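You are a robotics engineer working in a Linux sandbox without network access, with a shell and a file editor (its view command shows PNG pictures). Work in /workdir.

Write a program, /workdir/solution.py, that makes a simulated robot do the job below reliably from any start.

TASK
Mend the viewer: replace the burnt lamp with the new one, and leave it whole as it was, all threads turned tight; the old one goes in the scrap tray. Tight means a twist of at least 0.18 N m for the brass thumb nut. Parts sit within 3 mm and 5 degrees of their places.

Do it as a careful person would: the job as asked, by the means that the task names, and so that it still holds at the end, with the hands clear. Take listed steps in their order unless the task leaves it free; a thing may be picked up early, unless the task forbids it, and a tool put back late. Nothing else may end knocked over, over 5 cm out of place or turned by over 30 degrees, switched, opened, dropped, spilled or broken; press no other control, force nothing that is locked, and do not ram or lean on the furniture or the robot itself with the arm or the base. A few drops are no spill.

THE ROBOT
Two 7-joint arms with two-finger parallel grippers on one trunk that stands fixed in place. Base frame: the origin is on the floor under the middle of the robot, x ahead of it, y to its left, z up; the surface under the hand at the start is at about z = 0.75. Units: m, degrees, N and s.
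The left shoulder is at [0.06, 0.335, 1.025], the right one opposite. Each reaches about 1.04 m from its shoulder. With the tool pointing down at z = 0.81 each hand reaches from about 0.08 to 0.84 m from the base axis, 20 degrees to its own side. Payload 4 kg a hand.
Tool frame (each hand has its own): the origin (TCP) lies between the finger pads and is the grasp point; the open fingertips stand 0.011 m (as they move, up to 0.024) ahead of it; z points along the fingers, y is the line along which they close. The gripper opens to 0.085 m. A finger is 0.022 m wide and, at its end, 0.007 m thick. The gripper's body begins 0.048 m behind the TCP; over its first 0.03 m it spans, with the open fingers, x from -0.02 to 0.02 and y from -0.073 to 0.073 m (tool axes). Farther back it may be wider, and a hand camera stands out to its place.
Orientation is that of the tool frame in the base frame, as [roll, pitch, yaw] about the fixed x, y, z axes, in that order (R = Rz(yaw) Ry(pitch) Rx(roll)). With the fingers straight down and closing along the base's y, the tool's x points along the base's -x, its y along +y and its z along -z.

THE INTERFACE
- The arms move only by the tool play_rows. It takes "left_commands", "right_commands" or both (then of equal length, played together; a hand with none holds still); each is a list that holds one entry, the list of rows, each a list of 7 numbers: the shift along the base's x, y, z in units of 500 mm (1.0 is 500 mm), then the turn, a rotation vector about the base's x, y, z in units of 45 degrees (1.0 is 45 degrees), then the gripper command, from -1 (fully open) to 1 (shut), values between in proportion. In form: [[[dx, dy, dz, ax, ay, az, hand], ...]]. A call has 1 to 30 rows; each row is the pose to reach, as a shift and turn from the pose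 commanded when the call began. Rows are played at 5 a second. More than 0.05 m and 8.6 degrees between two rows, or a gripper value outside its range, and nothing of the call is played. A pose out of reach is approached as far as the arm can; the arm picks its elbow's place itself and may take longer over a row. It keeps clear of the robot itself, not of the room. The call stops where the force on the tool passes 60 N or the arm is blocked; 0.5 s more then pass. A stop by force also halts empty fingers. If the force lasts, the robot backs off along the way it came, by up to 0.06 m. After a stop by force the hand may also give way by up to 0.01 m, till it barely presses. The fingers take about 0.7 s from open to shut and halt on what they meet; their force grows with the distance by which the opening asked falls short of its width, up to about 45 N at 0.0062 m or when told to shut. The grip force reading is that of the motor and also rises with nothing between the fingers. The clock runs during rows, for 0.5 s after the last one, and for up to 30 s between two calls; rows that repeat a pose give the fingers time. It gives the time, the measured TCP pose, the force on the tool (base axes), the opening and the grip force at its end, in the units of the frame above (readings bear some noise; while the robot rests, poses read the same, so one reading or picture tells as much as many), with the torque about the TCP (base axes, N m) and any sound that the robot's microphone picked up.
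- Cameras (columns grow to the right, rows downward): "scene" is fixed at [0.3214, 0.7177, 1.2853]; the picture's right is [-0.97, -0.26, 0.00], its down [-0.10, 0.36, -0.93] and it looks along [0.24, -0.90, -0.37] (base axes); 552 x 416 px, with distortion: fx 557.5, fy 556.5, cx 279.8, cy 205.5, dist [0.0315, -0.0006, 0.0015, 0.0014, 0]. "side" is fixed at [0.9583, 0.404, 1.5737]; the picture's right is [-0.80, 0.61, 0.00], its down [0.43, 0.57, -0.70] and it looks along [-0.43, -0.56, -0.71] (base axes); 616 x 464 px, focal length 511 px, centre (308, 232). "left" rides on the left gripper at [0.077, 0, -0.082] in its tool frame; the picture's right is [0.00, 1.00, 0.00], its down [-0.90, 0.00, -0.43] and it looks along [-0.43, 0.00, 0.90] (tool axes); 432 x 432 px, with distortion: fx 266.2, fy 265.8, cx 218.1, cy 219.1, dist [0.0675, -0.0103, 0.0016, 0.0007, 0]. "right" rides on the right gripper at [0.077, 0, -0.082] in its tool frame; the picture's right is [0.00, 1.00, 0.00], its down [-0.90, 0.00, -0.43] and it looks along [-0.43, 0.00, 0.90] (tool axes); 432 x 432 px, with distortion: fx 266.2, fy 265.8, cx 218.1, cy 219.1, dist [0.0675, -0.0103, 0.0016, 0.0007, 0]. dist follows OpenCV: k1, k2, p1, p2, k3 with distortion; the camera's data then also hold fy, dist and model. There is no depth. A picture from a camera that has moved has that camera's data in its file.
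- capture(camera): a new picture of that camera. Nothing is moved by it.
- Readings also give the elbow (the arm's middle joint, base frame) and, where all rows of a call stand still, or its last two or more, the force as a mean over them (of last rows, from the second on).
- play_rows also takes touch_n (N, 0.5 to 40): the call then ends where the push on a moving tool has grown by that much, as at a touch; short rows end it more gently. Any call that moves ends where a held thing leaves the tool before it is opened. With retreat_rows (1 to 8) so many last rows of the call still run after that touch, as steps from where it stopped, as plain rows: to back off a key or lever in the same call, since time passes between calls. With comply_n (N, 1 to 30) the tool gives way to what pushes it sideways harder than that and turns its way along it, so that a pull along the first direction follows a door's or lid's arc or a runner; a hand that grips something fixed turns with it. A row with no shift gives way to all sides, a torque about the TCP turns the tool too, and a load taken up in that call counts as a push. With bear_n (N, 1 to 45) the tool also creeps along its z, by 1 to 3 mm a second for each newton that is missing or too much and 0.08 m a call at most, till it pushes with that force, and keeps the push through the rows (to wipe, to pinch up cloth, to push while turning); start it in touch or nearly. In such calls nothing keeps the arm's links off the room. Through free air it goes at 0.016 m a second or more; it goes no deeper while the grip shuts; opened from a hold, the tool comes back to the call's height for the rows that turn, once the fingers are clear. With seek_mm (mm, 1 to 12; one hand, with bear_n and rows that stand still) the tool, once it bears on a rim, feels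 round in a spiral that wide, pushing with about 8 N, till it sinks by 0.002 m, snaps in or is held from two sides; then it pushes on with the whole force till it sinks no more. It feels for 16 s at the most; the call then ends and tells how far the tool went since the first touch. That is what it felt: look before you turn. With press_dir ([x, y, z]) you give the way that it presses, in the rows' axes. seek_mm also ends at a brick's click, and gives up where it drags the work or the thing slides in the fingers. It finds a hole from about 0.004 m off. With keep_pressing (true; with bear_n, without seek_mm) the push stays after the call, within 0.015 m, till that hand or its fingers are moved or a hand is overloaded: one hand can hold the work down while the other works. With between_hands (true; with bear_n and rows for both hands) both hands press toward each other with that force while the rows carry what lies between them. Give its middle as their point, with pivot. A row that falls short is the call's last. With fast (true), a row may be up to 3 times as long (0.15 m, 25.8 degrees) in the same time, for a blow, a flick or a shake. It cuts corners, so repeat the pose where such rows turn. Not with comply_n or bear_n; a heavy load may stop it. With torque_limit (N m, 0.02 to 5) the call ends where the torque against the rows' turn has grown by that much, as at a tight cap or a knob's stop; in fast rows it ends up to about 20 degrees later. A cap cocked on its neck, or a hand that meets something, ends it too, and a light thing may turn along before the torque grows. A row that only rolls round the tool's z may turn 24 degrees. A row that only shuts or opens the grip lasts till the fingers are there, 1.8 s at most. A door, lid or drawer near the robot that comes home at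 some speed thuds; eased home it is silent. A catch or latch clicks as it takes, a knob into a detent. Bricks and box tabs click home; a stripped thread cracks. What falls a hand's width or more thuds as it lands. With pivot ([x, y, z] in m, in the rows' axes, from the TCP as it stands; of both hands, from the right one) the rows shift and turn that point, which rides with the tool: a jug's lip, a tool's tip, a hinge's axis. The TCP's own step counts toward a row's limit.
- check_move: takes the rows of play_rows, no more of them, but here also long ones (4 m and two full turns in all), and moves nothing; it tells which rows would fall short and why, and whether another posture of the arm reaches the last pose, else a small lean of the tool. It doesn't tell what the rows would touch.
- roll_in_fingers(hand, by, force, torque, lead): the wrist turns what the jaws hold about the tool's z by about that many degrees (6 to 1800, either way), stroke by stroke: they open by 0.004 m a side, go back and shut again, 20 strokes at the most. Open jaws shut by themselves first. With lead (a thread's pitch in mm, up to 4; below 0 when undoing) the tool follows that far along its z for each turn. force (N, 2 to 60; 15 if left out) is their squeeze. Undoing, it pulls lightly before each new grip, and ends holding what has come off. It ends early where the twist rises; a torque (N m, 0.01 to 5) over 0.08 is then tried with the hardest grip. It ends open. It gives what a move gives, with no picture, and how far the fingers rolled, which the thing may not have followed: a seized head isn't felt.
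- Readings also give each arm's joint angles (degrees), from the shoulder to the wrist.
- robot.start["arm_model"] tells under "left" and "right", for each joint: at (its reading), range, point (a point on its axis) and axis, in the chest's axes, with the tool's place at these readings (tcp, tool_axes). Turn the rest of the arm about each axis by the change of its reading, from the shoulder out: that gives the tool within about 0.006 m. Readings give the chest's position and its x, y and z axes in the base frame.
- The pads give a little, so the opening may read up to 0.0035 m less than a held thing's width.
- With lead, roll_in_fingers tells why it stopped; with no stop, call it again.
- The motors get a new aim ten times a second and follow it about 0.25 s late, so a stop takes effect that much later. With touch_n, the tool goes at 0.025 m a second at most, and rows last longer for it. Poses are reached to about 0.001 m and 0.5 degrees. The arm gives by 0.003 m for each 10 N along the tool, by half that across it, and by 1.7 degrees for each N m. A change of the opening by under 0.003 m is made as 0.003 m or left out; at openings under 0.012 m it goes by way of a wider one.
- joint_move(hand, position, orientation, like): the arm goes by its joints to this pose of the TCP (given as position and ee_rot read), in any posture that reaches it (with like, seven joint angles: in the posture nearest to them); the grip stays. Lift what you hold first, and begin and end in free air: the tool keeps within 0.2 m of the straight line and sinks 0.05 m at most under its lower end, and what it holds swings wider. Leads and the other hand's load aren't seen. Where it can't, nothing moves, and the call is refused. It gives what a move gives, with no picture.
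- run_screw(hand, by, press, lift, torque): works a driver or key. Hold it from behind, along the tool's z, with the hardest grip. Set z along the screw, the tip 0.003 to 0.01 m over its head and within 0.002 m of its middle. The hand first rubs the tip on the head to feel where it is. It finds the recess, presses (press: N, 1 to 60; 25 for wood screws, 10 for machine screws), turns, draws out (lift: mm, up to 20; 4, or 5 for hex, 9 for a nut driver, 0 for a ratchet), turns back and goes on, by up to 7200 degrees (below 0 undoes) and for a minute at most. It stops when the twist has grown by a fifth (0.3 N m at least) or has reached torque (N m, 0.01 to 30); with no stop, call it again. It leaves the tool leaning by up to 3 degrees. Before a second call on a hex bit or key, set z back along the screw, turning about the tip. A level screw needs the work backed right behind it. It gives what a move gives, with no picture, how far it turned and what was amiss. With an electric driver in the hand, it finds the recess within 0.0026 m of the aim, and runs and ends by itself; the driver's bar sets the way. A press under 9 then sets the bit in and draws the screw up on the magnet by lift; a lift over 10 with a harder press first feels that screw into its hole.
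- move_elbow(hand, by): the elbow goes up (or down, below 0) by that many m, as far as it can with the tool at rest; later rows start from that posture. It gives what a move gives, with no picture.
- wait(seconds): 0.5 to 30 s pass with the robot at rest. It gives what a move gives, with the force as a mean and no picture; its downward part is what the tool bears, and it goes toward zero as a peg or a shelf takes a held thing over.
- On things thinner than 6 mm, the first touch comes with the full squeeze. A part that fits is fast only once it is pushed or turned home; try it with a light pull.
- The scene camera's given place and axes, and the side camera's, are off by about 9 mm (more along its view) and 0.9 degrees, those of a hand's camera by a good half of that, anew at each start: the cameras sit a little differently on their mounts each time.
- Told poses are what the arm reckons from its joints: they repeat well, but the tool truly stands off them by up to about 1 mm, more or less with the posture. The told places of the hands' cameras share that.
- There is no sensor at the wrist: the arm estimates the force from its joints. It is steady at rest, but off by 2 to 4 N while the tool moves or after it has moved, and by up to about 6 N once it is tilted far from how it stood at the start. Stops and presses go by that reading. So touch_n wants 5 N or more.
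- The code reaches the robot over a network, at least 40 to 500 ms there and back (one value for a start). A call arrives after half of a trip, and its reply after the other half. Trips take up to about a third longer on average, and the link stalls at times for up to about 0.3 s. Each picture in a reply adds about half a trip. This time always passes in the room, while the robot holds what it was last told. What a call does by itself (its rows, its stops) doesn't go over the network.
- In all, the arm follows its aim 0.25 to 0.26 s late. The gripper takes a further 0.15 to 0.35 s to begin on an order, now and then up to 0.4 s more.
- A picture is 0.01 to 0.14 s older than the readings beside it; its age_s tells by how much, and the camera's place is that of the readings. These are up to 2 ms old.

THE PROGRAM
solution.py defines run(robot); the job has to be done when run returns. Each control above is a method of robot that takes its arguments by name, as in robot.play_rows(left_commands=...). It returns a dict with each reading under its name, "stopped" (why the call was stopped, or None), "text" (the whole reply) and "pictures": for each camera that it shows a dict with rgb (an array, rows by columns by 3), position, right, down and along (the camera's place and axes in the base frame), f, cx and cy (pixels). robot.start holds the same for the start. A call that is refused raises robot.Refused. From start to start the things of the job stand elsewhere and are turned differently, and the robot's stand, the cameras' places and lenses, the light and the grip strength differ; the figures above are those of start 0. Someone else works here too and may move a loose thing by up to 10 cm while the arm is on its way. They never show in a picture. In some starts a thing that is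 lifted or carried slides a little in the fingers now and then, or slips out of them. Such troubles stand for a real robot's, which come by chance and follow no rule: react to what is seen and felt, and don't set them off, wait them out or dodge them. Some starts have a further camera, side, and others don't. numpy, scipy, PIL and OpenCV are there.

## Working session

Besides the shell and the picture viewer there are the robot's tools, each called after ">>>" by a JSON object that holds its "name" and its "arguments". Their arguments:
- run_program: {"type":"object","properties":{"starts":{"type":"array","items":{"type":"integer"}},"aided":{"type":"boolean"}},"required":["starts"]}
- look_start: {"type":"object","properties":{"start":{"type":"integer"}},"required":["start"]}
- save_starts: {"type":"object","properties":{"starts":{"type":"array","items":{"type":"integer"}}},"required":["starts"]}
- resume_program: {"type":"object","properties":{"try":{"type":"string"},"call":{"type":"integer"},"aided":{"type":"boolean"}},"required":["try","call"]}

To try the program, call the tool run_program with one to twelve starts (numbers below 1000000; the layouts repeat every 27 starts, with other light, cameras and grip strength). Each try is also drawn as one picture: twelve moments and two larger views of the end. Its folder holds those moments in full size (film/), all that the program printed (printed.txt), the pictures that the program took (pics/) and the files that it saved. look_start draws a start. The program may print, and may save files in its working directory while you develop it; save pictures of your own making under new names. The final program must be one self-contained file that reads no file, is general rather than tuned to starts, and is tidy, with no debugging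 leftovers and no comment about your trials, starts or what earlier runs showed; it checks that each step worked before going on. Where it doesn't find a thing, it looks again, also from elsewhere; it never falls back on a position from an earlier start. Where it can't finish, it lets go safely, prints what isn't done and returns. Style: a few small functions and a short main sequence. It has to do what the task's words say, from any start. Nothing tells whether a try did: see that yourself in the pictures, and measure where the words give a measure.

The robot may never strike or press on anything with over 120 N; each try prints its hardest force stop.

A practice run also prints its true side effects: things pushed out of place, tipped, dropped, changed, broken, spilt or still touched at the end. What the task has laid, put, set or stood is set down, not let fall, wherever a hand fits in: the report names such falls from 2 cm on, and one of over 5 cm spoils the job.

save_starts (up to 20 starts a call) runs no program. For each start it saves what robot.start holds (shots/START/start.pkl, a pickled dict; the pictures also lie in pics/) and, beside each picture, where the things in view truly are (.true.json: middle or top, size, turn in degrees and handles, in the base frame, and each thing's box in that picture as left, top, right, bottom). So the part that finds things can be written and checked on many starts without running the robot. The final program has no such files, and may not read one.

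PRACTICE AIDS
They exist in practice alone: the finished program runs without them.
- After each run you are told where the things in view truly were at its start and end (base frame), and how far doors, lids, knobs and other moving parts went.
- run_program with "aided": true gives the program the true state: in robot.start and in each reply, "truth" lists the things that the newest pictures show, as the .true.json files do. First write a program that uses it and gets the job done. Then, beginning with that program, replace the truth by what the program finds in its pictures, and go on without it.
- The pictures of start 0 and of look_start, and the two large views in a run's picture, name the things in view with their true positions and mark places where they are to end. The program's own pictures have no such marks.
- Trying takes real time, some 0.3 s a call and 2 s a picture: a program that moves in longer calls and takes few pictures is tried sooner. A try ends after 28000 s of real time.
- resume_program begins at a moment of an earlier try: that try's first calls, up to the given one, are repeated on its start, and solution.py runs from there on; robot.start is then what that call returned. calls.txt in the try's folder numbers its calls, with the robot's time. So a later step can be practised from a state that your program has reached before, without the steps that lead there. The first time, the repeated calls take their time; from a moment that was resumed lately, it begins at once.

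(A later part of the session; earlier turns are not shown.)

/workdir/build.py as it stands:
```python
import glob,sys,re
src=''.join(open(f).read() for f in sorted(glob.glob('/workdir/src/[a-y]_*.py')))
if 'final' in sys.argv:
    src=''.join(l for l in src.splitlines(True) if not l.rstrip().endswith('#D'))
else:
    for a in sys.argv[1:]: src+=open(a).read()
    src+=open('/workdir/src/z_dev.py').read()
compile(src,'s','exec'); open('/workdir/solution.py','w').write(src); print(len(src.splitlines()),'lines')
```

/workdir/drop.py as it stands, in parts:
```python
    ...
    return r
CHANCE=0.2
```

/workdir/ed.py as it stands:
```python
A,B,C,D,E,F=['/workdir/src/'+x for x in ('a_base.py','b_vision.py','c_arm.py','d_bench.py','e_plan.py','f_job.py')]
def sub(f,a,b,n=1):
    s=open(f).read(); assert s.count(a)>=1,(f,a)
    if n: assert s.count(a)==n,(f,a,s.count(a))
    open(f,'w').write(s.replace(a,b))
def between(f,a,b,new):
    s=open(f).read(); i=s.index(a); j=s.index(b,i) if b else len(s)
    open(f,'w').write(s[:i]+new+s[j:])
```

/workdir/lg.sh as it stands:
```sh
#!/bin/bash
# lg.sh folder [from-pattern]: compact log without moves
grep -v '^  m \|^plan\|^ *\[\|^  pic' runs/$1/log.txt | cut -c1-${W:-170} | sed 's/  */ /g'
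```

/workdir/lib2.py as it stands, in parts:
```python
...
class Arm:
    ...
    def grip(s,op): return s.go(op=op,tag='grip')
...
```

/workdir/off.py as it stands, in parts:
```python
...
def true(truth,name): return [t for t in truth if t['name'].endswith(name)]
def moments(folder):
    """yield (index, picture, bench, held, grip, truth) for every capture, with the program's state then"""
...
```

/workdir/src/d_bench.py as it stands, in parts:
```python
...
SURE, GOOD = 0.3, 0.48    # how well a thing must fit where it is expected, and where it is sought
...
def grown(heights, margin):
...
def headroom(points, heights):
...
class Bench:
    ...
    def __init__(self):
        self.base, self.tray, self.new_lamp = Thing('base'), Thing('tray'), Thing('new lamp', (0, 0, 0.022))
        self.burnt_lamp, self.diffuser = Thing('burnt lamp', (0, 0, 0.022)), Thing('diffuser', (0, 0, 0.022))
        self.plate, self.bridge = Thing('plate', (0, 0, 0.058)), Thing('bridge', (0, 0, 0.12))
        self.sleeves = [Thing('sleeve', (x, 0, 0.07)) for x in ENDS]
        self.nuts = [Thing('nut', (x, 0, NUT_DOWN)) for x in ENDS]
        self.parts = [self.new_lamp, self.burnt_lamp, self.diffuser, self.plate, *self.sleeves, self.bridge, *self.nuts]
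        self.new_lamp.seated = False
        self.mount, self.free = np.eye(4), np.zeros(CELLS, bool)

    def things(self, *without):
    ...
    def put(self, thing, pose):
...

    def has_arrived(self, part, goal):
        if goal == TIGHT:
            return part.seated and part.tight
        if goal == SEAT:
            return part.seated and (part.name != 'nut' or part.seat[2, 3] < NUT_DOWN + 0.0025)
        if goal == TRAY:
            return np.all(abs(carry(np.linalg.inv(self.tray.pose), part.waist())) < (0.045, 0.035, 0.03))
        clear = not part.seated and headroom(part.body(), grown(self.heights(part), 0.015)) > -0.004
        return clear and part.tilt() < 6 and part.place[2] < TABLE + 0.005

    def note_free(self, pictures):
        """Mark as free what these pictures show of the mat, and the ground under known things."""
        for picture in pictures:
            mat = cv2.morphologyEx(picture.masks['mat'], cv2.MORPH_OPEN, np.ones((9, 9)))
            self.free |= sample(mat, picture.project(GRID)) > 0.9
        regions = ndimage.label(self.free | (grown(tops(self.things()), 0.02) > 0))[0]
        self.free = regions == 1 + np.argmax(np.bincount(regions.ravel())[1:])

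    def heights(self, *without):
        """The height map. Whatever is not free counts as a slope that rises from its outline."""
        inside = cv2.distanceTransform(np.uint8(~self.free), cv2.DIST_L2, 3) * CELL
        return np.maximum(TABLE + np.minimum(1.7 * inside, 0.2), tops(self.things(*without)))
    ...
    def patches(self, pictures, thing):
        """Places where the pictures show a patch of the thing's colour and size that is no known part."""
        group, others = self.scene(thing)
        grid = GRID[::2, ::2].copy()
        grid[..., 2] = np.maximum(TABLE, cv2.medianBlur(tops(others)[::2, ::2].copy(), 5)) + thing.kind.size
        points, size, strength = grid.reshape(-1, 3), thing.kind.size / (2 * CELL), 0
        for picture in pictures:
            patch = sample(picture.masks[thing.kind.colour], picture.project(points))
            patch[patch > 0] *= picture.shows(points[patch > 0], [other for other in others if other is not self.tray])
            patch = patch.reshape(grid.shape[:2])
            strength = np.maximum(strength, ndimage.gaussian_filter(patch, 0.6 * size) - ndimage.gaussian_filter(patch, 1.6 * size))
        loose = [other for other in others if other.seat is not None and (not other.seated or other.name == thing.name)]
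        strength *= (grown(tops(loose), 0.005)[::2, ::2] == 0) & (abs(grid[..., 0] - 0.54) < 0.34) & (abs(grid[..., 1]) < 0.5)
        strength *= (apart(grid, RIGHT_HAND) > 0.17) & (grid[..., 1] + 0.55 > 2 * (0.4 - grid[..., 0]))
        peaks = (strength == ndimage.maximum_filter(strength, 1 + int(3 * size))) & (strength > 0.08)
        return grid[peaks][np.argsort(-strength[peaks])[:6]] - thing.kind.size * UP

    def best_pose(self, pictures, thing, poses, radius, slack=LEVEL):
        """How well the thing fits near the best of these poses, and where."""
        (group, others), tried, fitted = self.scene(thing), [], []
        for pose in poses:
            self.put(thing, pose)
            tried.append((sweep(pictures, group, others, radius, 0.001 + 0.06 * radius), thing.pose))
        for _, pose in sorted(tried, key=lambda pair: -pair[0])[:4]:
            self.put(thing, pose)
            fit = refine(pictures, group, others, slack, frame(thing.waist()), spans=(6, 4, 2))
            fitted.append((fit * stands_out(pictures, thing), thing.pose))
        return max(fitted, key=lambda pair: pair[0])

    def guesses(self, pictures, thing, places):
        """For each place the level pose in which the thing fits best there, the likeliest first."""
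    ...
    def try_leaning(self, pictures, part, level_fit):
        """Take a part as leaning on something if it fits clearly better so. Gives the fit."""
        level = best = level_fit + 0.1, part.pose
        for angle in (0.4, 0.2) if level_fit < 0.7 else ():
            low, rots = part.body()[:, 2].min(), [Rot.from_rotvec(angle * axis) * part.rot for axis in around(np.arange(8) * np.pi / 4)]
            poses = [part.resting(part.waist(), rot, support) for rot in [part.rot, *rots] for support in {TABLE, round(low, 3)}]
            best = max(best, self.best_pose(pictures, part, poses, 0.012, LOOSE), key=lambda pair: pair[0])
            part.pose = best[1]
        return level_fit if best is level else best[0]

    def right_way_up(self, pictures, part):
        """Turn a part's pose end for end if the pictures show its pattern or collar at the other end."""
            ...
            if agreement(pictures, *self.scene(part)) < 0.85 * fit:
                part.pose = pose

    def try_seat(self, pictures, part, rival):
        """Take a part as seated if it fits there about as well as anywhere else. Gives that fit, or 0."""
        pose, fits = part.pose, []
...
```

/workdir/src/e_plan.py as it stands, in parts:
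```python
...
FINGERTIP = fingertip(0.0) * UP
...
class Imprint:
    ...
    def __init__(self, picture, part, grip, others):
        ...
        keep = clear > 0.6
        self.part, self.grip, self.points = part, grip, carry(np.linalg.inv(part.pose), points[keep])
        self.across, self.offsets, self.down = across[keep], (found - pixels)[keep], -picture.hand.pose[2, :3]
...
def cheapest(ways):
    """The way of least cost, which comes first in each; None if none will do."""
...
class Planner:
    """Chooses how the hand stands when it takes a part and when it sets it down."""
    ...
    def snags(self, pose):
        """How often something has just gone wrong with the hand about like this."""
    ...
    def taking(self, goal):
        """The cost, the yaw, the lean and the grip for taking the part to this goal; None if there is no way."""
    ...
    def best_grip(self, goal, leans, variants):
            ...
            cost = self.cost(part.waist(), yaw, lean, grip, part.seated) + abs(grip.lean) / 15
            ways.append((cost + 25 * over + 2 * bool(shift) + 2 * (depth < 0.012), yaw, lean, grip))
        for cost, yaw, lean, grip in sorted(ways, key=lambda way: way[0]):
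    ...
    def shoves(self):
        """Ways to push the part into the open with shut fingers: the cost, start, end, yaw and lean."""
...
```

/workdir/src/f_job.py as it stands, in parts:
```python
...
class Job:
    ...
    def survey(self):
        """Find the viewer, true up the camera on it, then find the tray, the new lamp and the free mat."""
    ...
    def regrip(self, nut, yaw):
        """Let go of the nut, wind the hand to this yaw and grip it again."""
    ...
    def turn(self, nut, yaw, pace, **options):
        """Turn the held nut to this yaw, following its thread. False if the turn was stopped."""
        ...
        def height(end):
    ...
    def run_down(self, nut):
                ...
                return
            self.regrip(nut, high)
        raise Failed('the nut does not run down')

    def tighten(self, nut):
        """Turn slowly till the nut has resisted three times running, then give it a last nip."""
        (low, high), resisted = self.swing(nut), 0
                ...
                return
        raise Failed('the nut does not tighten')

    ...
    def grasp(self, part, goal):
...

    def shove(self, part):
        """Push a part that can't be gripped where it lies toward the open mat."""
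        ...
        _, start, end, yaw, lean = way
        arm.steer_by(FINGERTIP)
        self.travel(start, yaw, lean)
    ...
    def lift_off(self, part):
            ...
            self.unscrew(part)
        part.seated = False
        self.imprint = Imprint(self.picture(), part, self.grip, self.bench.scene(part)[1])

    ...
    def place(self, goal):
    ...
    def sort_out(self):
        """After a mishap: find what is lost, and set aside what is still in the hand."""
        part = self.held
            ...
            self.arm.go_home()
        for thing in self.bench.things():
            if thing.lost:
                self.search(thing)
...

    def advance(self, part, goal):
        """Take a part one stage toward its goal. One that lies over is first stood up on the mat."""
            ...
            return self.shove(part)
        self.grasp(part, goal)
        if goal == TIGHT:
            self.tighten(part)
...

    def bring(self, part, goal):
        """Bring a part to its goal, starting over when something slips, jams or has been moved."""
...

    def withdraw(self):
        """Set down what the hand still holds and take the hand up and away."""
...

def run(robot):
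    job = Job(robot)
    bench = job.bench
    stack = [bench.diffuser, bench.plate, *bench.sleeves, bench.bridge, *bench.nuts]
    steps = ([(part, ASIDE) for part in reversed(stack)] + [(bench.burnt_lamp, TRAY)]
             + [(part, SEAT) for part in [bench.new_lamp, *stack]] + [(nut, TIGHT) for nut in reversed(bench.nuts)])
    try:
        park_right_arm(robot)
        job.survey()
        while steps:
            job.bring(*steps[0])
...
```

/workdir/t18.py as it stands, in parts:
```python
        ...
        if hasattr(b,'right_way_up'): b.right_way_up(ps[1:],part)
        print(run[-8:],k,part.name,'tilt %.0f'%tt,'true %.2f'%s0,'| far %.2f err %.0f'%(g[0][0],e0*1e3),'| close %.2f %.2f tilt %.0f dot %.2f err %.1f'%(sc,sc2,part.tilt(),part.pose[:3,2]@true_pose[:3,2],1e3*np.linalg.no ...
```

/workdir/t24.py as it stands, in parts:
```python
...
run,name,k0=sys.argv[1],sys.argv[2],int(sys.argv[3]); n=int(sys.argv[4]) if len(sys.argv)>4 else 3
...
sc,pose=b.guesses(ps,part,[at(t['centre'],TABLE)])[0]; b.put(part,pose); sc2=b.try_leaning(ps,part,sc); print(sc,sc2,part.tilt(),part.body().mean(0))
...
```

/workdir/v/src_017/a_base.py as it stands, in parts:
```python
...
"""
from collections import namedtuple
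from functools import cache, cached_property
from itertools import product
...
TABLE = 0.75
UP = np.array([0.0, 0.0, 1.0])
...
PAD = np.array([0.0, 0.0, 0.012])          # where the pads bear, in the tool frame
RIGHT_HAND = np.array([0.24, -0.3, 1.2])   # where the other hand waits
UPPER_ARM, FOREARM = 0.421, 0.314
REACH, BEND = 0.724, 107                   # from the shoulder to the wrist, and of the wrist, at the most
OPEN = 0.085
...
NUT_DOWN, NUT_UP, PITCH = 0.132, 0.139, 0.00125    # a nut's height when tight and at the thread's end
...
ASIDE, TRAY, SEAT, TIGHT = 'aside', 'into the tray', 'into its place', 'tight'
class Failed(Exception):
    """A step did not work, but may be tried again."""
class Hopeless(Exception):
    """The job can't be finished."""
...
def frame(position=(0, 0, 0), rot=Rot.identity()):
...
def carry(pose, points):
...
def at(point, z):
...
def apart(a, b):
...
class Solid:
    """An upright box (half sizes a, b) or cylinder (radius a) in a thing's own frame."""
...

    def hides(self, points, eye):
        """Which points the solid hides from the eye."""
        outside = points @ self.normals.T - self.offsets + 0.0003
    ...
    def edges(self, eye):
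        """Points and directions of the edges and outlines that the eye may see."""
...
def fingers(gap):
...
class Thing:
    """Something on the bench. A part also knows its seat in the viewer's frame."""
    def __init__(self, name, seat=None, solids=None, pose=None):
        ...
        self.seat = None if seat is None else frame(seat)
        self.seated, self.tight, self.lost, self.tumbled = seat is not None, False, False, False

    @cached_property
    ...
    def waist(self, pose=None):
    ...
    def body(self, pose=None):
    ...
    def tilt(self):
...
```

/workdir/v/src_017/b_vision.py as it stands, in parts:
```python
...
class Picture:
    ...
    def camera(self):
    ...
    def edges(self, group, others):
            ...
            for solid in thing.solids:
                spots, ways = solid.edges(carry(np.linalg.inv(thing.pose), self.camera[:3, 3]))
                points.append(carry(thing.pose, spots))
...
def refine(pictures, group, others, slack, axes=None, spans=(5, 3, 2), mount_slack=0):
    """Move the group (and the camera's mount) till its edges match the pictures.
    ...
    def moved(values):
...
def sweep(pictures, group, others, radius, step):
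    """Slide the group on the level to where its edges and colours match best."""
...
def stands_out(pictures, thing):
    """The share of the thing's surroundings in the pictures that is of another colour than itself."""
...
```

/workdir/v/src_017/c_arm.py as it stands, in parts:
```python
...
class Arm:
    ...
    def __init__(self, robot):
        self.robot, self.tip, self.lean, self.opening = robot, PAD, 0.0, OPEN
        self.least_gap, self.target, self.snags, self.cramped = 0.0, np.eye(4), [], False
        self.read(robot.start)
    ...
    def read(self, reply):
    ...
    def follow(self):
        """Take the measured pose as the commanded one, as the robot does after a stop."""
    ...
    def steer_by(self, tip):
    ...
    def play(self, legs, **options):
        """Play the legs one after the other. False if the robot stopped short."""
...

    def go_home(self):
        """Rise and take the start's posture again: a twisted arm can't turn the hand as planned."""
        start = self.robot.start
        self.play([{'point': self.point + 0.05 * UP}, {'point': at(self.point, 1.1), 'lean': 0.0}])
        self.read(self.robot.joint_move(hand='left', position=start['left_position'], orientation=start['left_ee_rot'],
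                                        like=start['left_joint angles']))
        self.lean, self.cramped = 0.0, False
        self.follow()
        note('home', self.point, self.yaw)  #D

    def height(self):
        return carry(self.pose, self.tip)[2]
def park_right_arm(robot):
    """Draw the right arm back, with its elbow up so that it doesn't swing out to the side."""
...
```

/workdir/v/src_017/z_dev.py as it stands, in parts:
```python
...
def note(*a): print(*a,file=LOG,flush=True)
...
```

View /workdir/v/a.png

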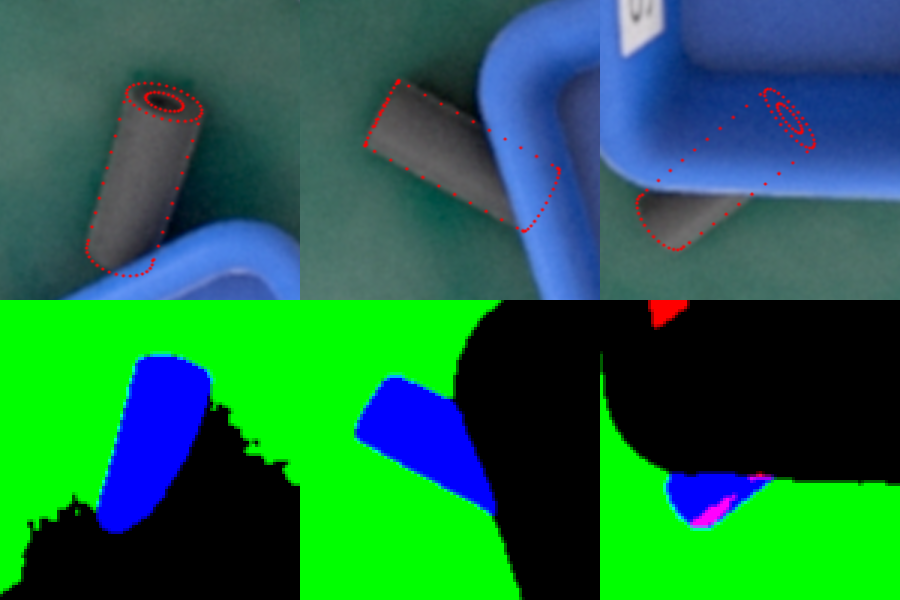

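```bash
cd /workdir && awk '/INJECT burnt/{f=1} f' runs/019_start111/log.txt | grep -v '^search' | head -62 | sed 's/  */ /g' | cut -c1-200; echo ------; ./lg.sh 019_start112 | grep -B12 -A6 'missed the nut' | cut -c1-150
```

```text
INJECT burnt lamp [0.5597, 0.0225, 0.883] 0.0
 m t475.9 [0.5597 0.023 0.8659] y148 l0.0 e0.0 err [ 0. -0.5 0. ] r[-0.2 -0.1 0.1] F[-0.6 3.2 -0.4] gap 0.0000 
!! mishap the part slipped out of the fingers
 m t477.2 [0.5597 0.0224 0.8659] y148 l0.0 e0.0 err [-0. 0.1 -0. ] r[-0.2 -0.1 0. ] F[-0.7 3.1 -0.5] gap 0.0141 
 m t479.3 [0.5598 0.0224 1.08 ] y164 l12.0 e0.0 err [-1.1 -0.1 -0. ] r[-0.1 0.1 -0.2] F[-2. 1.6 0.5] gap 0.0851 
 pic 49 call 233
 m t483.5 [ 0.562 -0.0006 0.9046] y96 l-12.0 e0.0 err [-0.3 0.5 -0.6] r[-0.2 -0. -0.3] F[-0.9 0.6 0.5] gap 0.0851 
 pic 50 call 235
 m t486.2 [0.5363 0.0268 0.8965] y171 l12.0 e0.0 err [-0.5 -0.1 0.4] r[ 0.2 -0.1 -0. ] F[-2.7 0.3 -1. ] gap 0.0851 
 pic 51 call 237
 m t488.9 [0.5694 0.0446 0.9083] y246 l-12.0 e0.0 err [-0.3 0.6 0.3] r[ 0.1 0.3 -0.1] F[-0.8 0.8 -2.3] gap 0.0851 
 pic 52 call 239
FIT close burnt lamp 0.56 [0.5709 0.0271 0.7922] tilt 104.8 moved [ 1.7 -0.4 5.2] err [-1.7 -0.7 -1.1] tilt 75 dyaw 0.0
plan burnt lamp into the tray ((np.float64(6.117481574304948), np.float64(112.00609432286657), 0), array([0. , 0.002 , 0.0194]), 0.026, 0.0)
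== burnt lamp into the tray
plan burnt lamp into the tray ((np.float64(6.117481574304948), np.float64(112.00609432286657), 0), array([0. , 0.002 , 0.0194]), 0.026, 0.0)
 m t497.1 [0.5575 0.0216 0.9036] y112 l0.0 e0.0 err [-0.2 0.3 -0.2] r[-0. -0.2 -0.3] F[-1.4 -0.7 -1.3] gap 0.0851 
 pic 53 call 241
FIT confirm burnt lamp 0.62 [0.5712 0.0276 0.7922] tilt 104.8 moved [0.3 0.6 0. ] err [-1.4 -0.1 -1.1] tilt 75 dyaw 0.0
plan burnt lamp into the tray ((np.float64(5.71052885307091), np.float64(112.39214132293847), 0), array([0. , 0.002 , 0.0194]), 0.026, 0.0)
 m t498.6 [0.5578 0.0221 0.9036] y112 l0.0 e0.0 err [-0.7 -0.5 -0.3] r[-0. -0.2 -0.1] F[-1.5 -1. -1.2] gap 0.0403 
 m t503.9 [0.5578 0.0221 0.7884] y112 l0.0 e0.0 err [ 0.1 0.5 12.8] r[-0.1 0.1 -0.1] F[-1.1 3. 0.5] gap 0.0403 {'touch_n': 10} stopped in row 23 (left hand): the force on the tool changed by as much a
!! mishap the fingers met something on the way to the burnt lamp
 m t505.5 [0.5579 0.0226 0.9037] y112 l0.0 e0.0 err [-0.3 -0.1 0. ] r[ 0.1 -0.3 0. ] F[-0.5 -0.4 -0.9] gap 0.0403 
 m t508.2 [0.5712 0.0276 1.08 ] y164 l12.0 e0.0 err [-1.1 -1.2 0.7] r[ 0.3 -0.2 0.1] F[-0.8 1.5 -1.1] gap 0.0851 
 pic 54 call 246
 m t511.6 [0.5795 0.0312 0.9045] y204 l-12.0 e0.0 err [-1.2 -1. 0.9] r[0.1 0.2 0.2] F[-0.7 -0.4 -1.4] gap 0.0851 
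 pic 55 call 248
 m t514.2 [0.543 0.0401 0.906 ] y129 l12.0 e0.0 err [-0.2 -1. 0.6] r[ 0.2 -0.2 0.1] F[-0.4 0.1 -1.3] gap 0.0851 
 pic 56 call 250
 m t516.9 [0.5439 0.0025 0.906 ] y54 l-12.0 e0.0 err [-0.2 -0.5 0. ] r[-0.1 -0.2 -0.1] F[-1.4 0.5 -1.6] gap 0.0851 
 pic 57 call 252
FIT close burnt lamp 0.56 [0.5597 0.023 0.772 ] tilt 0.0 moved [-2. 3.9 7. ] err [-1.3 0. -5. ] tilt 75 dyaw 0.0
plan burnt lamp into the tray ((np.float64(0.2445197914133043), np.float64(58.0203123337743), 0), array([0. , 0. , 0.0171]), 0.03, np.float64(-7.016709298534876e-15))
== burnt lamp into the tray
plan burnt lamp into the tray ((np.float64(0.2445197914133043), np.float64(58.0203123337743), 0), array([0. , 0. , 0.0171]), 0.03, np.float64(-7.016709298534876e-15))
 m t521.1 [0.5597 0.023 0.8674] y58 l0.0 e0.0 err [-0.8 -1.2 0.1] r[-0.2 -0.3 -0.2] F[-0.4 1. -2. ] gap 0.0851 
 pic 58 call 254
FIT confirm burnt lamp 0.54 [0.5595 0.0232 0.772 ] tilt 0.0 moved [0. 0. 0.] err [-1.5 0.2 -5. ] tilt 75 dyaw 0.0
plan burnt lamp into the tray ((np.float64(0.22800575990084235), np.float64(58.0203123337743), 0), array([0. , 0. , 0.0171]), 0.03, np.float64(-7.016709298534876e-15))
 m t522.7 [0.5597 0.023 0.8674] y58 l0.0 e0.0 err [-0.8 -0.6 0.5] r[-0.2 -0.3 -0.1] F[-0.6 1.1 -2.3] gap 0.0445 
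 m t526.7 [0.5597 0.023 0.787 ] y58 l0.0 e0.0 err [-0.6 -1. 0.3] r[-0.1 -0.3 -0. ] F[-0.8 0.3 -1. ] gap 0.0445 {'touch_n': 10} 
 m t528.4 [0.5597 0.023 0.787 ] y58 l0.0 e0.0 err [-0.6 -1.1 0.2] r[-0.1 -0.3 -0.1] F[-0.4 0.1 -1. ] gap 0.0376 
!! mishap the fingers missed the burnt lamp
 m t529.5 [0.5597 0.023 0.787 ] y58 l0.0 e0.0 err [-0.6 -1.1 0.2] r[-0.1 -0.3 -0.1] F[-0.8 0.4 -0.9] gap 0.0521 
 m t530.6 [0.5597 0.023 0.8162] y58 l0.0 e0.0 err [-1.2 -0.6 -0.2] r[-0.1 -0.3 -0. ] F[-0.6 -1.8 -0.4] gap 0.0521 
 m t534.2 [0.5597 0.023 1.08 ] y164 l12.0 e0.0 err [-1.4 -0.2 0.6] r[-0.1 -0.2 0.1] F[-2.5 1.2 -2.1] gap 0.0847 
 pic 59 call 261
 m t538.0 [0.5788 0.037 0.8965] y216 l-12.0 e0.0 err [-0.5 -0.6 -0.4] r[0.2 0.4 0.1] F[ 0.3 -0.2 -0.3] gap 0.0847 
 pic 60 call 263
 m t540.7 [0.5412 0.0379 0.9083] y141 l12.0 e0.0 err [-1. -1. -0.1] r[ 0.3 -0.1 -0.3] F[-1.6 -0.4 -1.3] gap 0.0847 
 pic 61 call 265
 m t543.3 [0.55 0.0014 0.9083] y66 l-12.0 e0.0 err [-0.4 -1.1 0.3] r[-0.1 -0.2 0.1] F[ 0.1 -0.9 0.1] gap 0.0847 
 pic 62 call 267
FIT close burnt lamp 0.53 [0.5597 0.023 0.772 ] tilt 0.0 moved [ -9.4 -5.1 -15. ] err [-0.3 -1. -5. ] tilt 76 dyaw 0.0
plan burnt lamp into the tray ((np.float64(0.5559473097207349), np.float64(238.02031233377429), 0), array([0. , 0. , 0.0171]), 0.03, np.float64(-7.016709298534876e-15))
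== burnt lamp into the tray
plan burnt lamp into the tray ((np.float64(0.5559473097207349), np.float64(238.02031233377429), 0), array([0. , 0. , 0.0171]), 0.03, np.float64(-7.016709298534876e-15))
 m t552.2 [0.5597 0.023 0.847 ] y238 l0.0 e0.0 err [-0.9 -0.6 -0.2] r[0.1 0.1 0.3] F[-1.9 -1.8 0.6] gap 0.0847 
 pic 63 call 269
FIT confirm burnt lamp 0.44 [0.56 0.0232 0.772 ] tilt 0.0 moved [0. 0. 0.] err [-0. -0.8 -5. ] tilt 76 dyaw 0.0
plan burnt lamp into the tray ((np.float64(0.3010425533019917), np.float64(238.02031233377429), 0), array([0. , 0. , 0.0171]), 0.03, np.float64(-7.016709298534876e-15))
------
FIT close nut 0.83 [ 0.4639 -0.0213 0.75 ] tilt 0.0 moved [0. 0. 0.] err [-0.1 -1.3 0.5] tilt 0 dyaw 0.0
== nut into its place
FIT confirm nut 0.72 [ 0.4644 -0.0215 0.75 ] tilt 0.0 moved [ 0.5 -0.3 0. ] err [ 0.4 -1.5 0.5] tilt 0 dyaw 0.0
hold nut 71 zero 0.94 best 0.94 [0. 0.]
FIT held nut 0.00 [ 0.595 -0.0316 0.9212] tilt 0.3 moved [0. 0. 0.] err [-0.1 0.4 -0.3] tilt 1 dyaw 0.0
FIT confirm base 0.62 [ 0.6639 -0.0221 0.75 ] tilt 0.0 moved [-0.2 -1.1 0. ] err [-0.1 -1.1 -0.5] tilt 0 dyaw -0.6
shift 1.7
hold nut 71 zero 0.93 best 0.93 [0. 0.]
FIT held nut 0.00 [ 0.5939 -0.0324 0.901 ] tilt 0.4 moved [0. 0. 0.] err [-0.1 -0.3 -0.5] tilt 1 dyaw 0.0
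FIT confirm nut 0.66 [ 0.5942 -0.0324 0.882 ] tilt 0.0 moved [0. 0. 0.] err [ 0.2 -0.4 -0.5] tilt 0 dyaw 0.0
== nut into its place
FIT confirm nut 0.81 [0.6582 0.114 0.75 ] tilt 0.0 moved [-0.5 0.6 0. ] err [-0.8 -0. 0.5] tilt 0 dyaw 0.0
!! mishap the fingers missed the nut
search nut None [(0.9, [0.65, 0.173, 0.75]), (0.62, [0.869, -0.011, 0.765]), (0.47, [0.534, -0.098, 0.75]), (0.31, [0.625, 0.424, 0.765]), (0.27, [0.6
FIT close nut 0.83 [0.6502 0.1724 0.75 ] tilt 0.0 moved [0. 0. 0.] err [ 0.2 -0.6 0.5] tilt 0 dyaw 0.0
== nut into its place
FIT confirm nut 0.80 [0.65 0.1719 0.75 ] tilt 0.0 moved [-0.2 -0.5 0. ] err [-0. -1.1 0.5] tilt 0 dyaw 0.0
hold nut 67 zero 0.78 best 0.87 [2. 0.]
FIT held nut 0.00 [ 0.733 -0.0108 0.9192] tilt 0.1 moved [ 0. -0. -2.] err [-1. -0.8 -1.3] tilt 0 dyaw 0.0
```

```bash
cd /workdir && cat > e3.py <<'EOF'
from ed import *
sub(A,'from collections import namedtuple','from collections import Counter, namedtuple')
sub(A,'''RIGHT_HAND = np.array([0.24, -0.3, 1.2])   # where the other hand waits
''','''RIGHT_HAND = np.array([0.24, -0.3, 1.2])   # where the other hand waits
HOME = {'position': [0.45, 0.2, 1.12], 'orientation': [180, 0, 0], 'like': [15, 12, -5, 80, 0, 88, -5]}
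''')
sub(A,'''    def hides(self, points, eye):
        """Which points the solid hides from the eye."""''','''    def holds(self, points):
        return np.all(points @ self.normals.T < self.offsets, axis=1)

    def hides(self, points, eye):
        """Which points the solid hides from the eye."""''')
sub(A,'''        self.seated, self.tight, self.lost, self.tumbled = seat is not None, False, False, False
''','''        self.seated = seat is not None
        self.tight = self.lost = self.tumbled = self.buried = False
''')
between(A,'''    def hides(self, points, eye):
        back = np.linalg.inv(self.pose)''',None,'''    def own(self, points):
        """The points in its own frame."""
        return carry(np.linalg.inv(self.pose), points)

    def hides(self, points, eye):
        points, eye = self.own(points), self.own(eye)
        return np.any([solid.hides(points, eye) for solid in self.solids], axis=0)

    def overlaps(self, others):
        """True if much of it would lie inside these things."""
        core = carry(self.pose, np.vstack([0.7 * solid.corners + solid.middle + z * UP for solid in self.solids
                                           for z in np.linspace(solid.low, solid.high, 5)[1:4]]))
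        inside = [solid.holds(other.own(core)) for other in others for solid in other.solids]
        return np.any(inside, axis=0).mean() > 0.4


class Tray(Thing):
    """Its flared walls hide what lies beside it."""
    MOUTH = Solid(None, 0.037, 0.038, 0.0675, 0.0575)

    def hides(self, points, eye):
        points = self.own(points)
        outside = np.any(abs(points[:, :2]) > (0.048, 0.038) + 0.58 * points[:, 2:], axis=1)
        return outside & self.MOUTH.hides(points, self.own(eye))
''')
sub(B,"solid.edges(carry(np.linalg.inv(thing.pose), self.camera[:3, 3]))","solid.edges(thing.own(self.camera[:3, 3]))")
sub(E,"carry(np.linalg.inv(part.pose), points[keep])","part.own(points[keep])")
sub(C,"0.0, np.eye(4), [], False","0.0, np.eye(4), [], True")
between(C,'    def go_home(self):','    def height(self):','''    def go_home(self):
        """Rise and take an untwisted posture: a twisted arm can't turn the hand as planned."""
        self.play([{'point': self.point + 0.05 * UP}, {'point': at(self.point, 1.1), 'lean': 0.0}])
        with suppress(self.robot.Refused):
            self.read(self.robot.joint_move(hand='left', **HOME))
        self.lean, self.cramped = 0.0, False
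        self.follow()
        note('home', self.point, self.yaw)  #D

''')
sub(A,'from functools import','from contextlib import suppress\nfrom functools import')
sub(D,"Thing('base'), Thing('tray'),","Thing('base'), Tray('tray'),")
between(D,'    def has_arrived(','    def note_free(','''    def has_arrived(self, part, goal):
        if goal in (SEAT, TIGHT):
            run_down = part.name != 'nut' or part.seat[2, 3] < NUT_DOWN + 0.0025
            return part.seated and run_down and (goal == SEAT or part.tight)
        if part.seated or part.lost:
            return False
        if goal == TRAY:
            return np.all(abs(self.tray.own(part.waist())) < (0.045, 0.035, 0.03))
        clear = headroom(part.body(), grown(self.heights(part), 0.015)) > -0.004
        return clear and part.tilt() < 6 and part.place[2] < TABLE + 0.005

    def steps_left(self):
        """The parts and goals that are still open, in their order."""
        steps = [(part, ASIDE) for part in self.parts if part.buried]
        steps += [(part, ASIDE) for part in reversed(self.stack) if self.burnt_lamp.seated]
        steps += [(self.burnt_lamp, TRAY)]
        steps += [(part, SEAT) for part in [self.new_lamp, *self.stack]]
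        steps += [(nut, TIGHT) for nut in reversed(self.nuts)]
        return [step for step in steps if not self.has_arrived(*step)]

''')
sub(D,'''        self.parts = [self.new_lamp, self.burnt_lamp, self.diffuser, self.plate, *self.sleeves, self.bridge, *self.nuts]
''','''        self.stack = [self.diffuser, self.plate, *self.sleeves, self.bridge, *self.nuts]
        self.parts = [self.new_lamp, self.burnt_lamp, *self.stack]
''')
sub(D,"[other for other in others if other is not self.tray])","others)")
sub(D,"fitted.append((fit * stands_out(pictures, thing), thing.pose))","fitted.append((0 if thing.overlaps(others) else fit * stands_out(pictures, thing), thing.pose))")
sub(D,'''        """Take a part as seated if it fits there about as well as anywhere else. Gives that fit, or 0."""''','''        """Take a part as seated unless it fits better in a rival pose. Gives that fit, or 0."""''')
sub(D,'''        part.pose = pose
        if fit < max(SURE, 0.9 * rival):''','''        seat, part.pose = part.place, pose
        alike = part.tilt() < 6 and np.linalg.norm(part.place - seat) < 0.01
        if fit < max(SURE, rival * (0.9 if alike else 1.1)):''')
between(F,'''                self.regrip(nut, high)
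                note('twist before\'''','        raise Failed(\'the nut does not tighten','''                for _ in range(2):
                    self.regrip(nut, high)
                    self.turn(nut, high - 60, 6)
                nut.tight = True
                return
''')
sub(F,'"""Turn slowly till the nut has resisted three times running, then give it a last nip."""','"""Turn slowly till the nut has resisted three times running, then on till the pads slip round it."""')
between(F,'    def shove(self, part):','        arm.steer_by(FINGERTIP)','''    def shove(self, part, start, end, yaw, lean):
        """Push a part toward the open mat with shut fingers."""
        arm, part.lost = self.arm, True
''')
sub(F,'''        part.seated = False
        self.imprint''','''        part.seated = part.tight = part.buried = False
        self.imprint''')
sub(F,'''        for thing in self.bench.things():
            if thing.lost:''','''        if self.bench.new_lamp.pose is None:
            self.survey()
        for thing in self.bench.things():
            if thing.lost:''')
sub(F,'"""After a mishap: find what is lost, and set aside what is still in the hand."""','"""Untwist the arm, find what is not known and set aside what a mishap has left in the hand."""')
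between(F,'    def advance(self','        self.grasp(part, goal)\n','''    def get_at(self, part):
        """Make a part that can't be gripped accessible: push it into the open, or take off what is over it."""
        bench, way = self.bench, not part.seated and cheapest(Planner(self.bench, part, self.arm).shoves())
        covers = [other for other in bench.stack if other.seated and not part.seated and apart(part.place, bench.base.place) < 0.15]
        note('shove', part.name, way, len(covers))  #D
        if way and (len(self.arm.snags) < 6 or not covers):
            self.shove(part, *way[1:])
        elif covers:
            part.buried = True
            self.advance(covers[-1], ASIDE)
            part.lost = True
        else:
            part.lost, part.seated = True, False
            raise Failed(f'there is no room to take the {part.name}')

    def advance(self, part, goal):
        """Take a part one stage toward its goal. One that lies over is first stood up on the mat."""
        planner, lay_over = Planner(self.bench, part, self.arm), part.tilt() > 45
        goal = next((goal for goal in (goal, ASIDE) if planner.taking(goal)), None)
        note('==', part.name, goal)  #D
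        if not goal:
            return self.get_at(part)
''')
between(F,'    def bring(self','    def withdraw(','''    def mend(self):
        """Work through the steps, starting over when something slips, jams or has been moved."""
        tries = Counter()
        while steps := self.bench.steps_left():
            part, goal = step = steps[0]
            if not tries[step]:
                self.arm.snags.clear()
            tries[step] += 1
            if tries[step] > 20:
                raise Hopeless(f'the {part.name} could not be set {goal}')
            try:
                self.sort_out()
                if self.bench.steps_left()[:1] == [step]:
                    self.advance(part, goal)
            except Failed as mishap:
                print(f'Starting over: {mishap}.')
                note('!! mishap', mishap)  #D
                self.arm.snags.append(self.arm.target)

''')
between(F,'def run(robot):',None,'''def run(robot):
    job = Job(robot)
    try:
        park_right_arm(robot)
        job.mend()
    except (Hopeless, robot.Refused) as why:
        note(traceback.format_exc())  #D
        print(f'Stopped, because {why}. Not done:', ', '.join(f'{part.name} {goal}' for part, goal in job.bench.steps_left()))
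    job.withdraw()
''')
EOF
python3 e3.py && python3 t24.py 019_start110 sleeve 34 && python3 t24.py 019_start111 'burnt lamp' 55; grep -n "has_arrived\|\.bring" src/*.py drop.py after.py
```

```text
{'name': 'black spacer sleeve', 'centre': [0.598, -0.138, 0.76], 'size': [0.02, 0.02, 0.05], 'yaw': -47.0, 'tilt': 90, 'foot_top_z': [0.747, 0.772]}
0.5311994564682582 0.5311994564682582 89.99999999999999 [ 0.5989 -0.1371  0.76  ]
91 0.68 {'black': (48, 0.85)} 1.0
54 0.76 {'black': (29, 0.77)} 1.0
31 0.57 {'black': (8, 0.62)} 1.0
{'name': 'burnt lamp', 'centre': [0.561, 0.023, 0.79], 'size': [0.03, 0.03, 0.026], 'yaw': -107.0, 'tilt': 75, 'foot_top_z': [0.768, 0.811]}
0 0 90.0 [0.5606 0.0322 0.765 ]
16 0.64 {'other': (15, 0.78)} 0.6
16 0.62 {'other': (6, 1.0)} 0.59
16 0.73 {'other': (6, 1.0)} 0.63
src/d_bench.py:69:    def has_arrived(self, part, goal):
src/d_bench.py:87:        return [step for step in steps if not self.has_arrived(*step)]
drop.py:11:        DROP['held']=part; key=(id(part),j.bench.has_arrived(j.bench.burnt_lamp,TRAY))
```

```bash
cd /workdir && cat > e4.py <<'EOF'
from ed import *
between(D,'''        for pose in poses:
            self.put(thing, pose)
            tried.append''','        return max(fitted','''        for pose in poses:
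            self.put(thing, pose)
            fit = sweep(pictures, group, others, radius, 0.001 + 0.06 * radius)
            tried.append((0 if thing.overlaps(others) else fit, thing.pose))
        for _, pose in sorted(tried, key=lambda pair: -pair[0])[:4]:
            self.put(thing, pose)
            fit = refine(pictures, group, others, slack, frame(thing.waist()), spans=(6, 4, 2))
            fitted.append((0 if thing.overlaps(others) else fit * stands_out(pictures, thing), thing.pose))
''')
sub(A,'''        inside = [solid.holds(other.own(core)) for other in others for solid in other.solids]
        return np.any(inside, axis=0).mean() > 0.4''','''        inside = [solid.holds(other.own(core)) for other in others for solid in other.solids]
        return bool(inside) and np.any(inside, axis=0).mean() > 0.4''')
EOF
python3 e4.py && python3 t24.py 019_start111 'burnt lamp' 55; python3 t24.py 019_start111 'burnt lamp' 60
```

```text
{'name': 'burnt lamp', 'centre': [0.561, 0.023, 0.79], 'size': [0.03, 0.03, 0.026], 'yaw': -107.0, 'tilt': 75, 'foot_top_z': [0.768, 0.811]}
0.38666229124508816 0.38666229124508816 90.0 [0.5564 0.0208 0.793 ]
53 0.5 {'other': (44, 0.91)} 0.59
59 0.64 {'other': (50, 0.99)} 0.69
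59 0.64 {'other': (48, 0.93)} 0.83
{'name': 'burnt lamp', 'centre': [0.56, 0.024, 0.79], 'size': [0.03, 0.03, 0.026], 'yaw': -104.0, 'tilt': 76, 'foot_top_z': [0.768, 0.811]}
0.4061880054405533 0.4061880054405533 90.0 [0.5584 0.0189 0.793 ]
58 0.46 {'other': (46, 0.94)} 0.62
59 0.6 {'other': (48, 0.98)} 0.85
59 0.61 {'other': (48, 0.97)} 0.84
```

View /workdir/v/a.png

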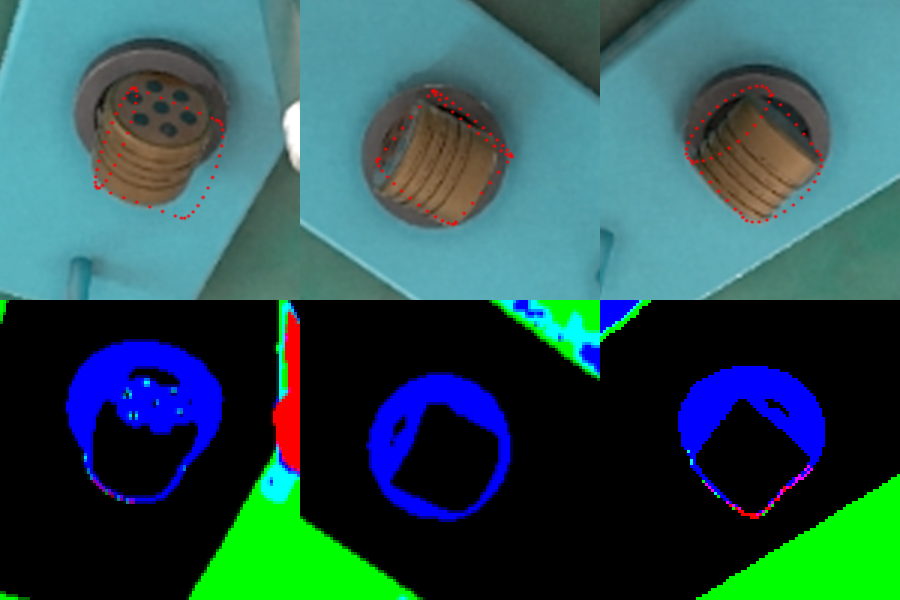

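```bash
cd /workdir && cat > t25.py <<'EOF'
from off import *
import sys,time
run,name=sys.argv[1:3]
ms=list(moments('runs/'+run))
for k0 in map(int,sys.argv[3:]):
    got=[ms[k0+i][2]() for i in range(3)]; b=got[0][1]; ps=[g[0] for g in got]
    for p in ps: p.mount=b.mount
    part=[t for t in b.things() if t.name==name and t.lost][0]; body=part.body(); point=body.mean(0); t0=time.time()
    ts=[t for p in ps for t in true(p.truth,name.split()[-1]) if 'centre' in t]; t=min(ts,key=lambda t:apart(t['centre'],part.waist()))
    def show(tag,sc): print('  ',tag,'%.2f'%sc,'tilt %.0f'%part.tilt(),'err',np.round((carry(part.pose,part.length/2*UP)-t['centre'])*1e3,1),'so %.2f'%stands_out(ps,part),'seated',part.seated,end=';')
    places=[place for place in b.patches(ps,part) if apart(place,point)<0.04+part.kind.size]
    sc,pose=b.guesses(ps,part,[at(part.waist(),body[:,2].min()),*places[:2]])[0]; b.put(part,pose); print(k0,t['tilt'],end=''); show('level',sc)
    sc=b.try_leaning(ps,part,sc); show('lean',sc); show('seat',b.try_seat(ps,part,sc)); print(' %.1fs'%(time.time()-t0))
EOF
python3 t25.py 019_start111 'burnt lamp' 50 55 60 65 70 75; cat > e5.py <<'EOF'
from ed import *
sub(D,"level = best = level_fit + 0.1, part.pose","level = best = 1.15 * level_fit, part.pose")
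sub(D,"        if fit < max(SURE, rival * (0.9 if alike else 1.1)):","        if fit < SURE or fit * apartness < rival * (0.9 if alike else 1.05):")
sub(D,"        seat, part.pose = part.place, pose\n","        seat, apartness, part.pose = part.place, stands_out(pictures, part), pose\n")
EOF
python3 e5.py; python3 t25.py 019_start111 'burnt lamp' 50 55 60 65 70 75
```

```text
50 75   level 0.45 tilt 90 err [-3.5 -1.3 -3. ] so 0.71 seated False;   lean 0.56 tilt 105 err [-1.7 -0.7 -1.1] so 0.76 seated False;   seat 0.00 tilt 105 err [-1.7 -0.7 -1.1] so 0.76 seated False; 4.2s
55 75   level 0.38 tilt 90 err [-4.7 -2.3  3. ] so 0.71 seated False;   lean 0.55 tilt 104 err [-1.3 -0.2 -1.2] so 0.74 seated False;   seat 0.00 tilt 104 err [-1.3 -0.2 -1.2] so 0.74 seated False; 3.4s
60 76   level 0.52 tilt 90 err [-2.6 -1.7 -3. ] so 0.75 seated False;   lean 0.52 tilt 90 err [-2.6 -1.7 -3. ] so 0.75 seated False;   seat 0.00 tilt 90 err [-2.6 -1.7 -3. ] so 0.75 seated False; 4.3s
65 77   level 0.46 tilt 90 err [-2.1 -3.3 -3. ] so 0.72 seated False;   lean 0.56 tilt 77 err [-1.3 -1.9  0.4] so 0.75 seated False;   seat 0.00 tilt 77 err [-1.3 -1.9  0.4] so 0.75 seated False; 4.3s
70 78   level 0.50 tilt 90 err [-2.4 -0.7 -3. ] so 0.73 seated False;   lean 0.50 tilt 90 err [-2.4 -0.7 -3. ] so 0.73 seated False;   seat 0.00 tilt 90 err [-2.4 -0.7 -3. ] so 0.73 seated False; 4.3s
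75 78   level 0.46 tilt 90 err [-3.3 -0.8 -3. ] so 0.72 seated False;   lean 0.57 tilt 79 err [-1.4 -0.5 -2.5] so 0.74 seated False;   seat 0.00 tilt 79 err [-1.4 -0.5 -2.5] so 0.74 seated False; 4.3s
50 75   level 0.45 tilt 90 err [-3.5 -1.3 -3. ] so 0.71 seated False;   lean 0.56 tilt 105 err [-1.7 -0.7 -1.1] so 0.76 seated False;   seat 0.00 tilt 105 err [-1.7 -0.7 -1.1] so 0.76 seated False; 4.3s
55 75   level 0.38 tilt 90 err [-4.7 -2.3  3. ] so 0.71 seated False;   lean 0.55 tilt 104 err [-1.3 -0.2 -1.2] so 0.74 seated False;   seat 0.00 tilt 104 err [-1.3 -0.2 -1.2] so 0.74 seated False; 3.7s
60 76   level 0.52 tilt 90 err [-2.6 -1.7 -3. ] so 0.75 seated False;   lean 0.52 tilt 90 err [-2.6 -1.7 -3. ] so 0.75 seated False;   seat 0.00 tilt 90 err [-2.6 -1.7 -3. ] so 0.75 seated False; 4.2s
65 77   level 0.46 tilt 90 err [-2.1 -3.3 -3. ] so 0.72 seated False;   lean 0.56 tilt 78 err [-1.4 -2.   0.4] so 0.74 seated False;   seat 0.00 tilt 78 err [-1.4 -2.   0.4] so 0.74 seated False; 4.2s
70 78   level 0.50 tilt 90 err [-2.4 -0.7 -3. ] so 0.73 seated False;   lean 0.50 tilt 90 err [-2.4 -0.7 -3. ] so 0.73 seated False;   seat 0.00 tilt 90 err [-2.4 -0.7 -3. ] so 0.73 seated False; 4.3s
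75 78   level 0.46 tilt 90 err [-3.3 -0.8 -3. ] so 0.72 seated False;   lean 0.57 tilt 79 err [-1.4 -0.5 -2.5] so 0.74 seated False;   seat 0.00 tilt 79 err [-1.4 -0.5 -2.5] so 0.74 seated False; 4.0s
```

```bash
cd /workdir && cat > e6.py <<'EOF'
from ed import *
sub(E,"            ways.append((cost + 25 * over + 2 * bool(shift) + 2 * (depth < 0.012), yaw, lean, grip))",
"""            unusual = bool(shift) + (depth < 0.012) + (grip.width != part.kind.width)
            ways.append((cost + 25 * over + 2 * unusual, yaw, lean, grip))""")
sub(D,"apartness","distinct",2)
EOF
python3 e6.py && sed -i 's/^CHANCE=0.2/CHANCE=0.25/' drop.py && python3 build.py drop.py after.py
```

```text
1545 lines
```

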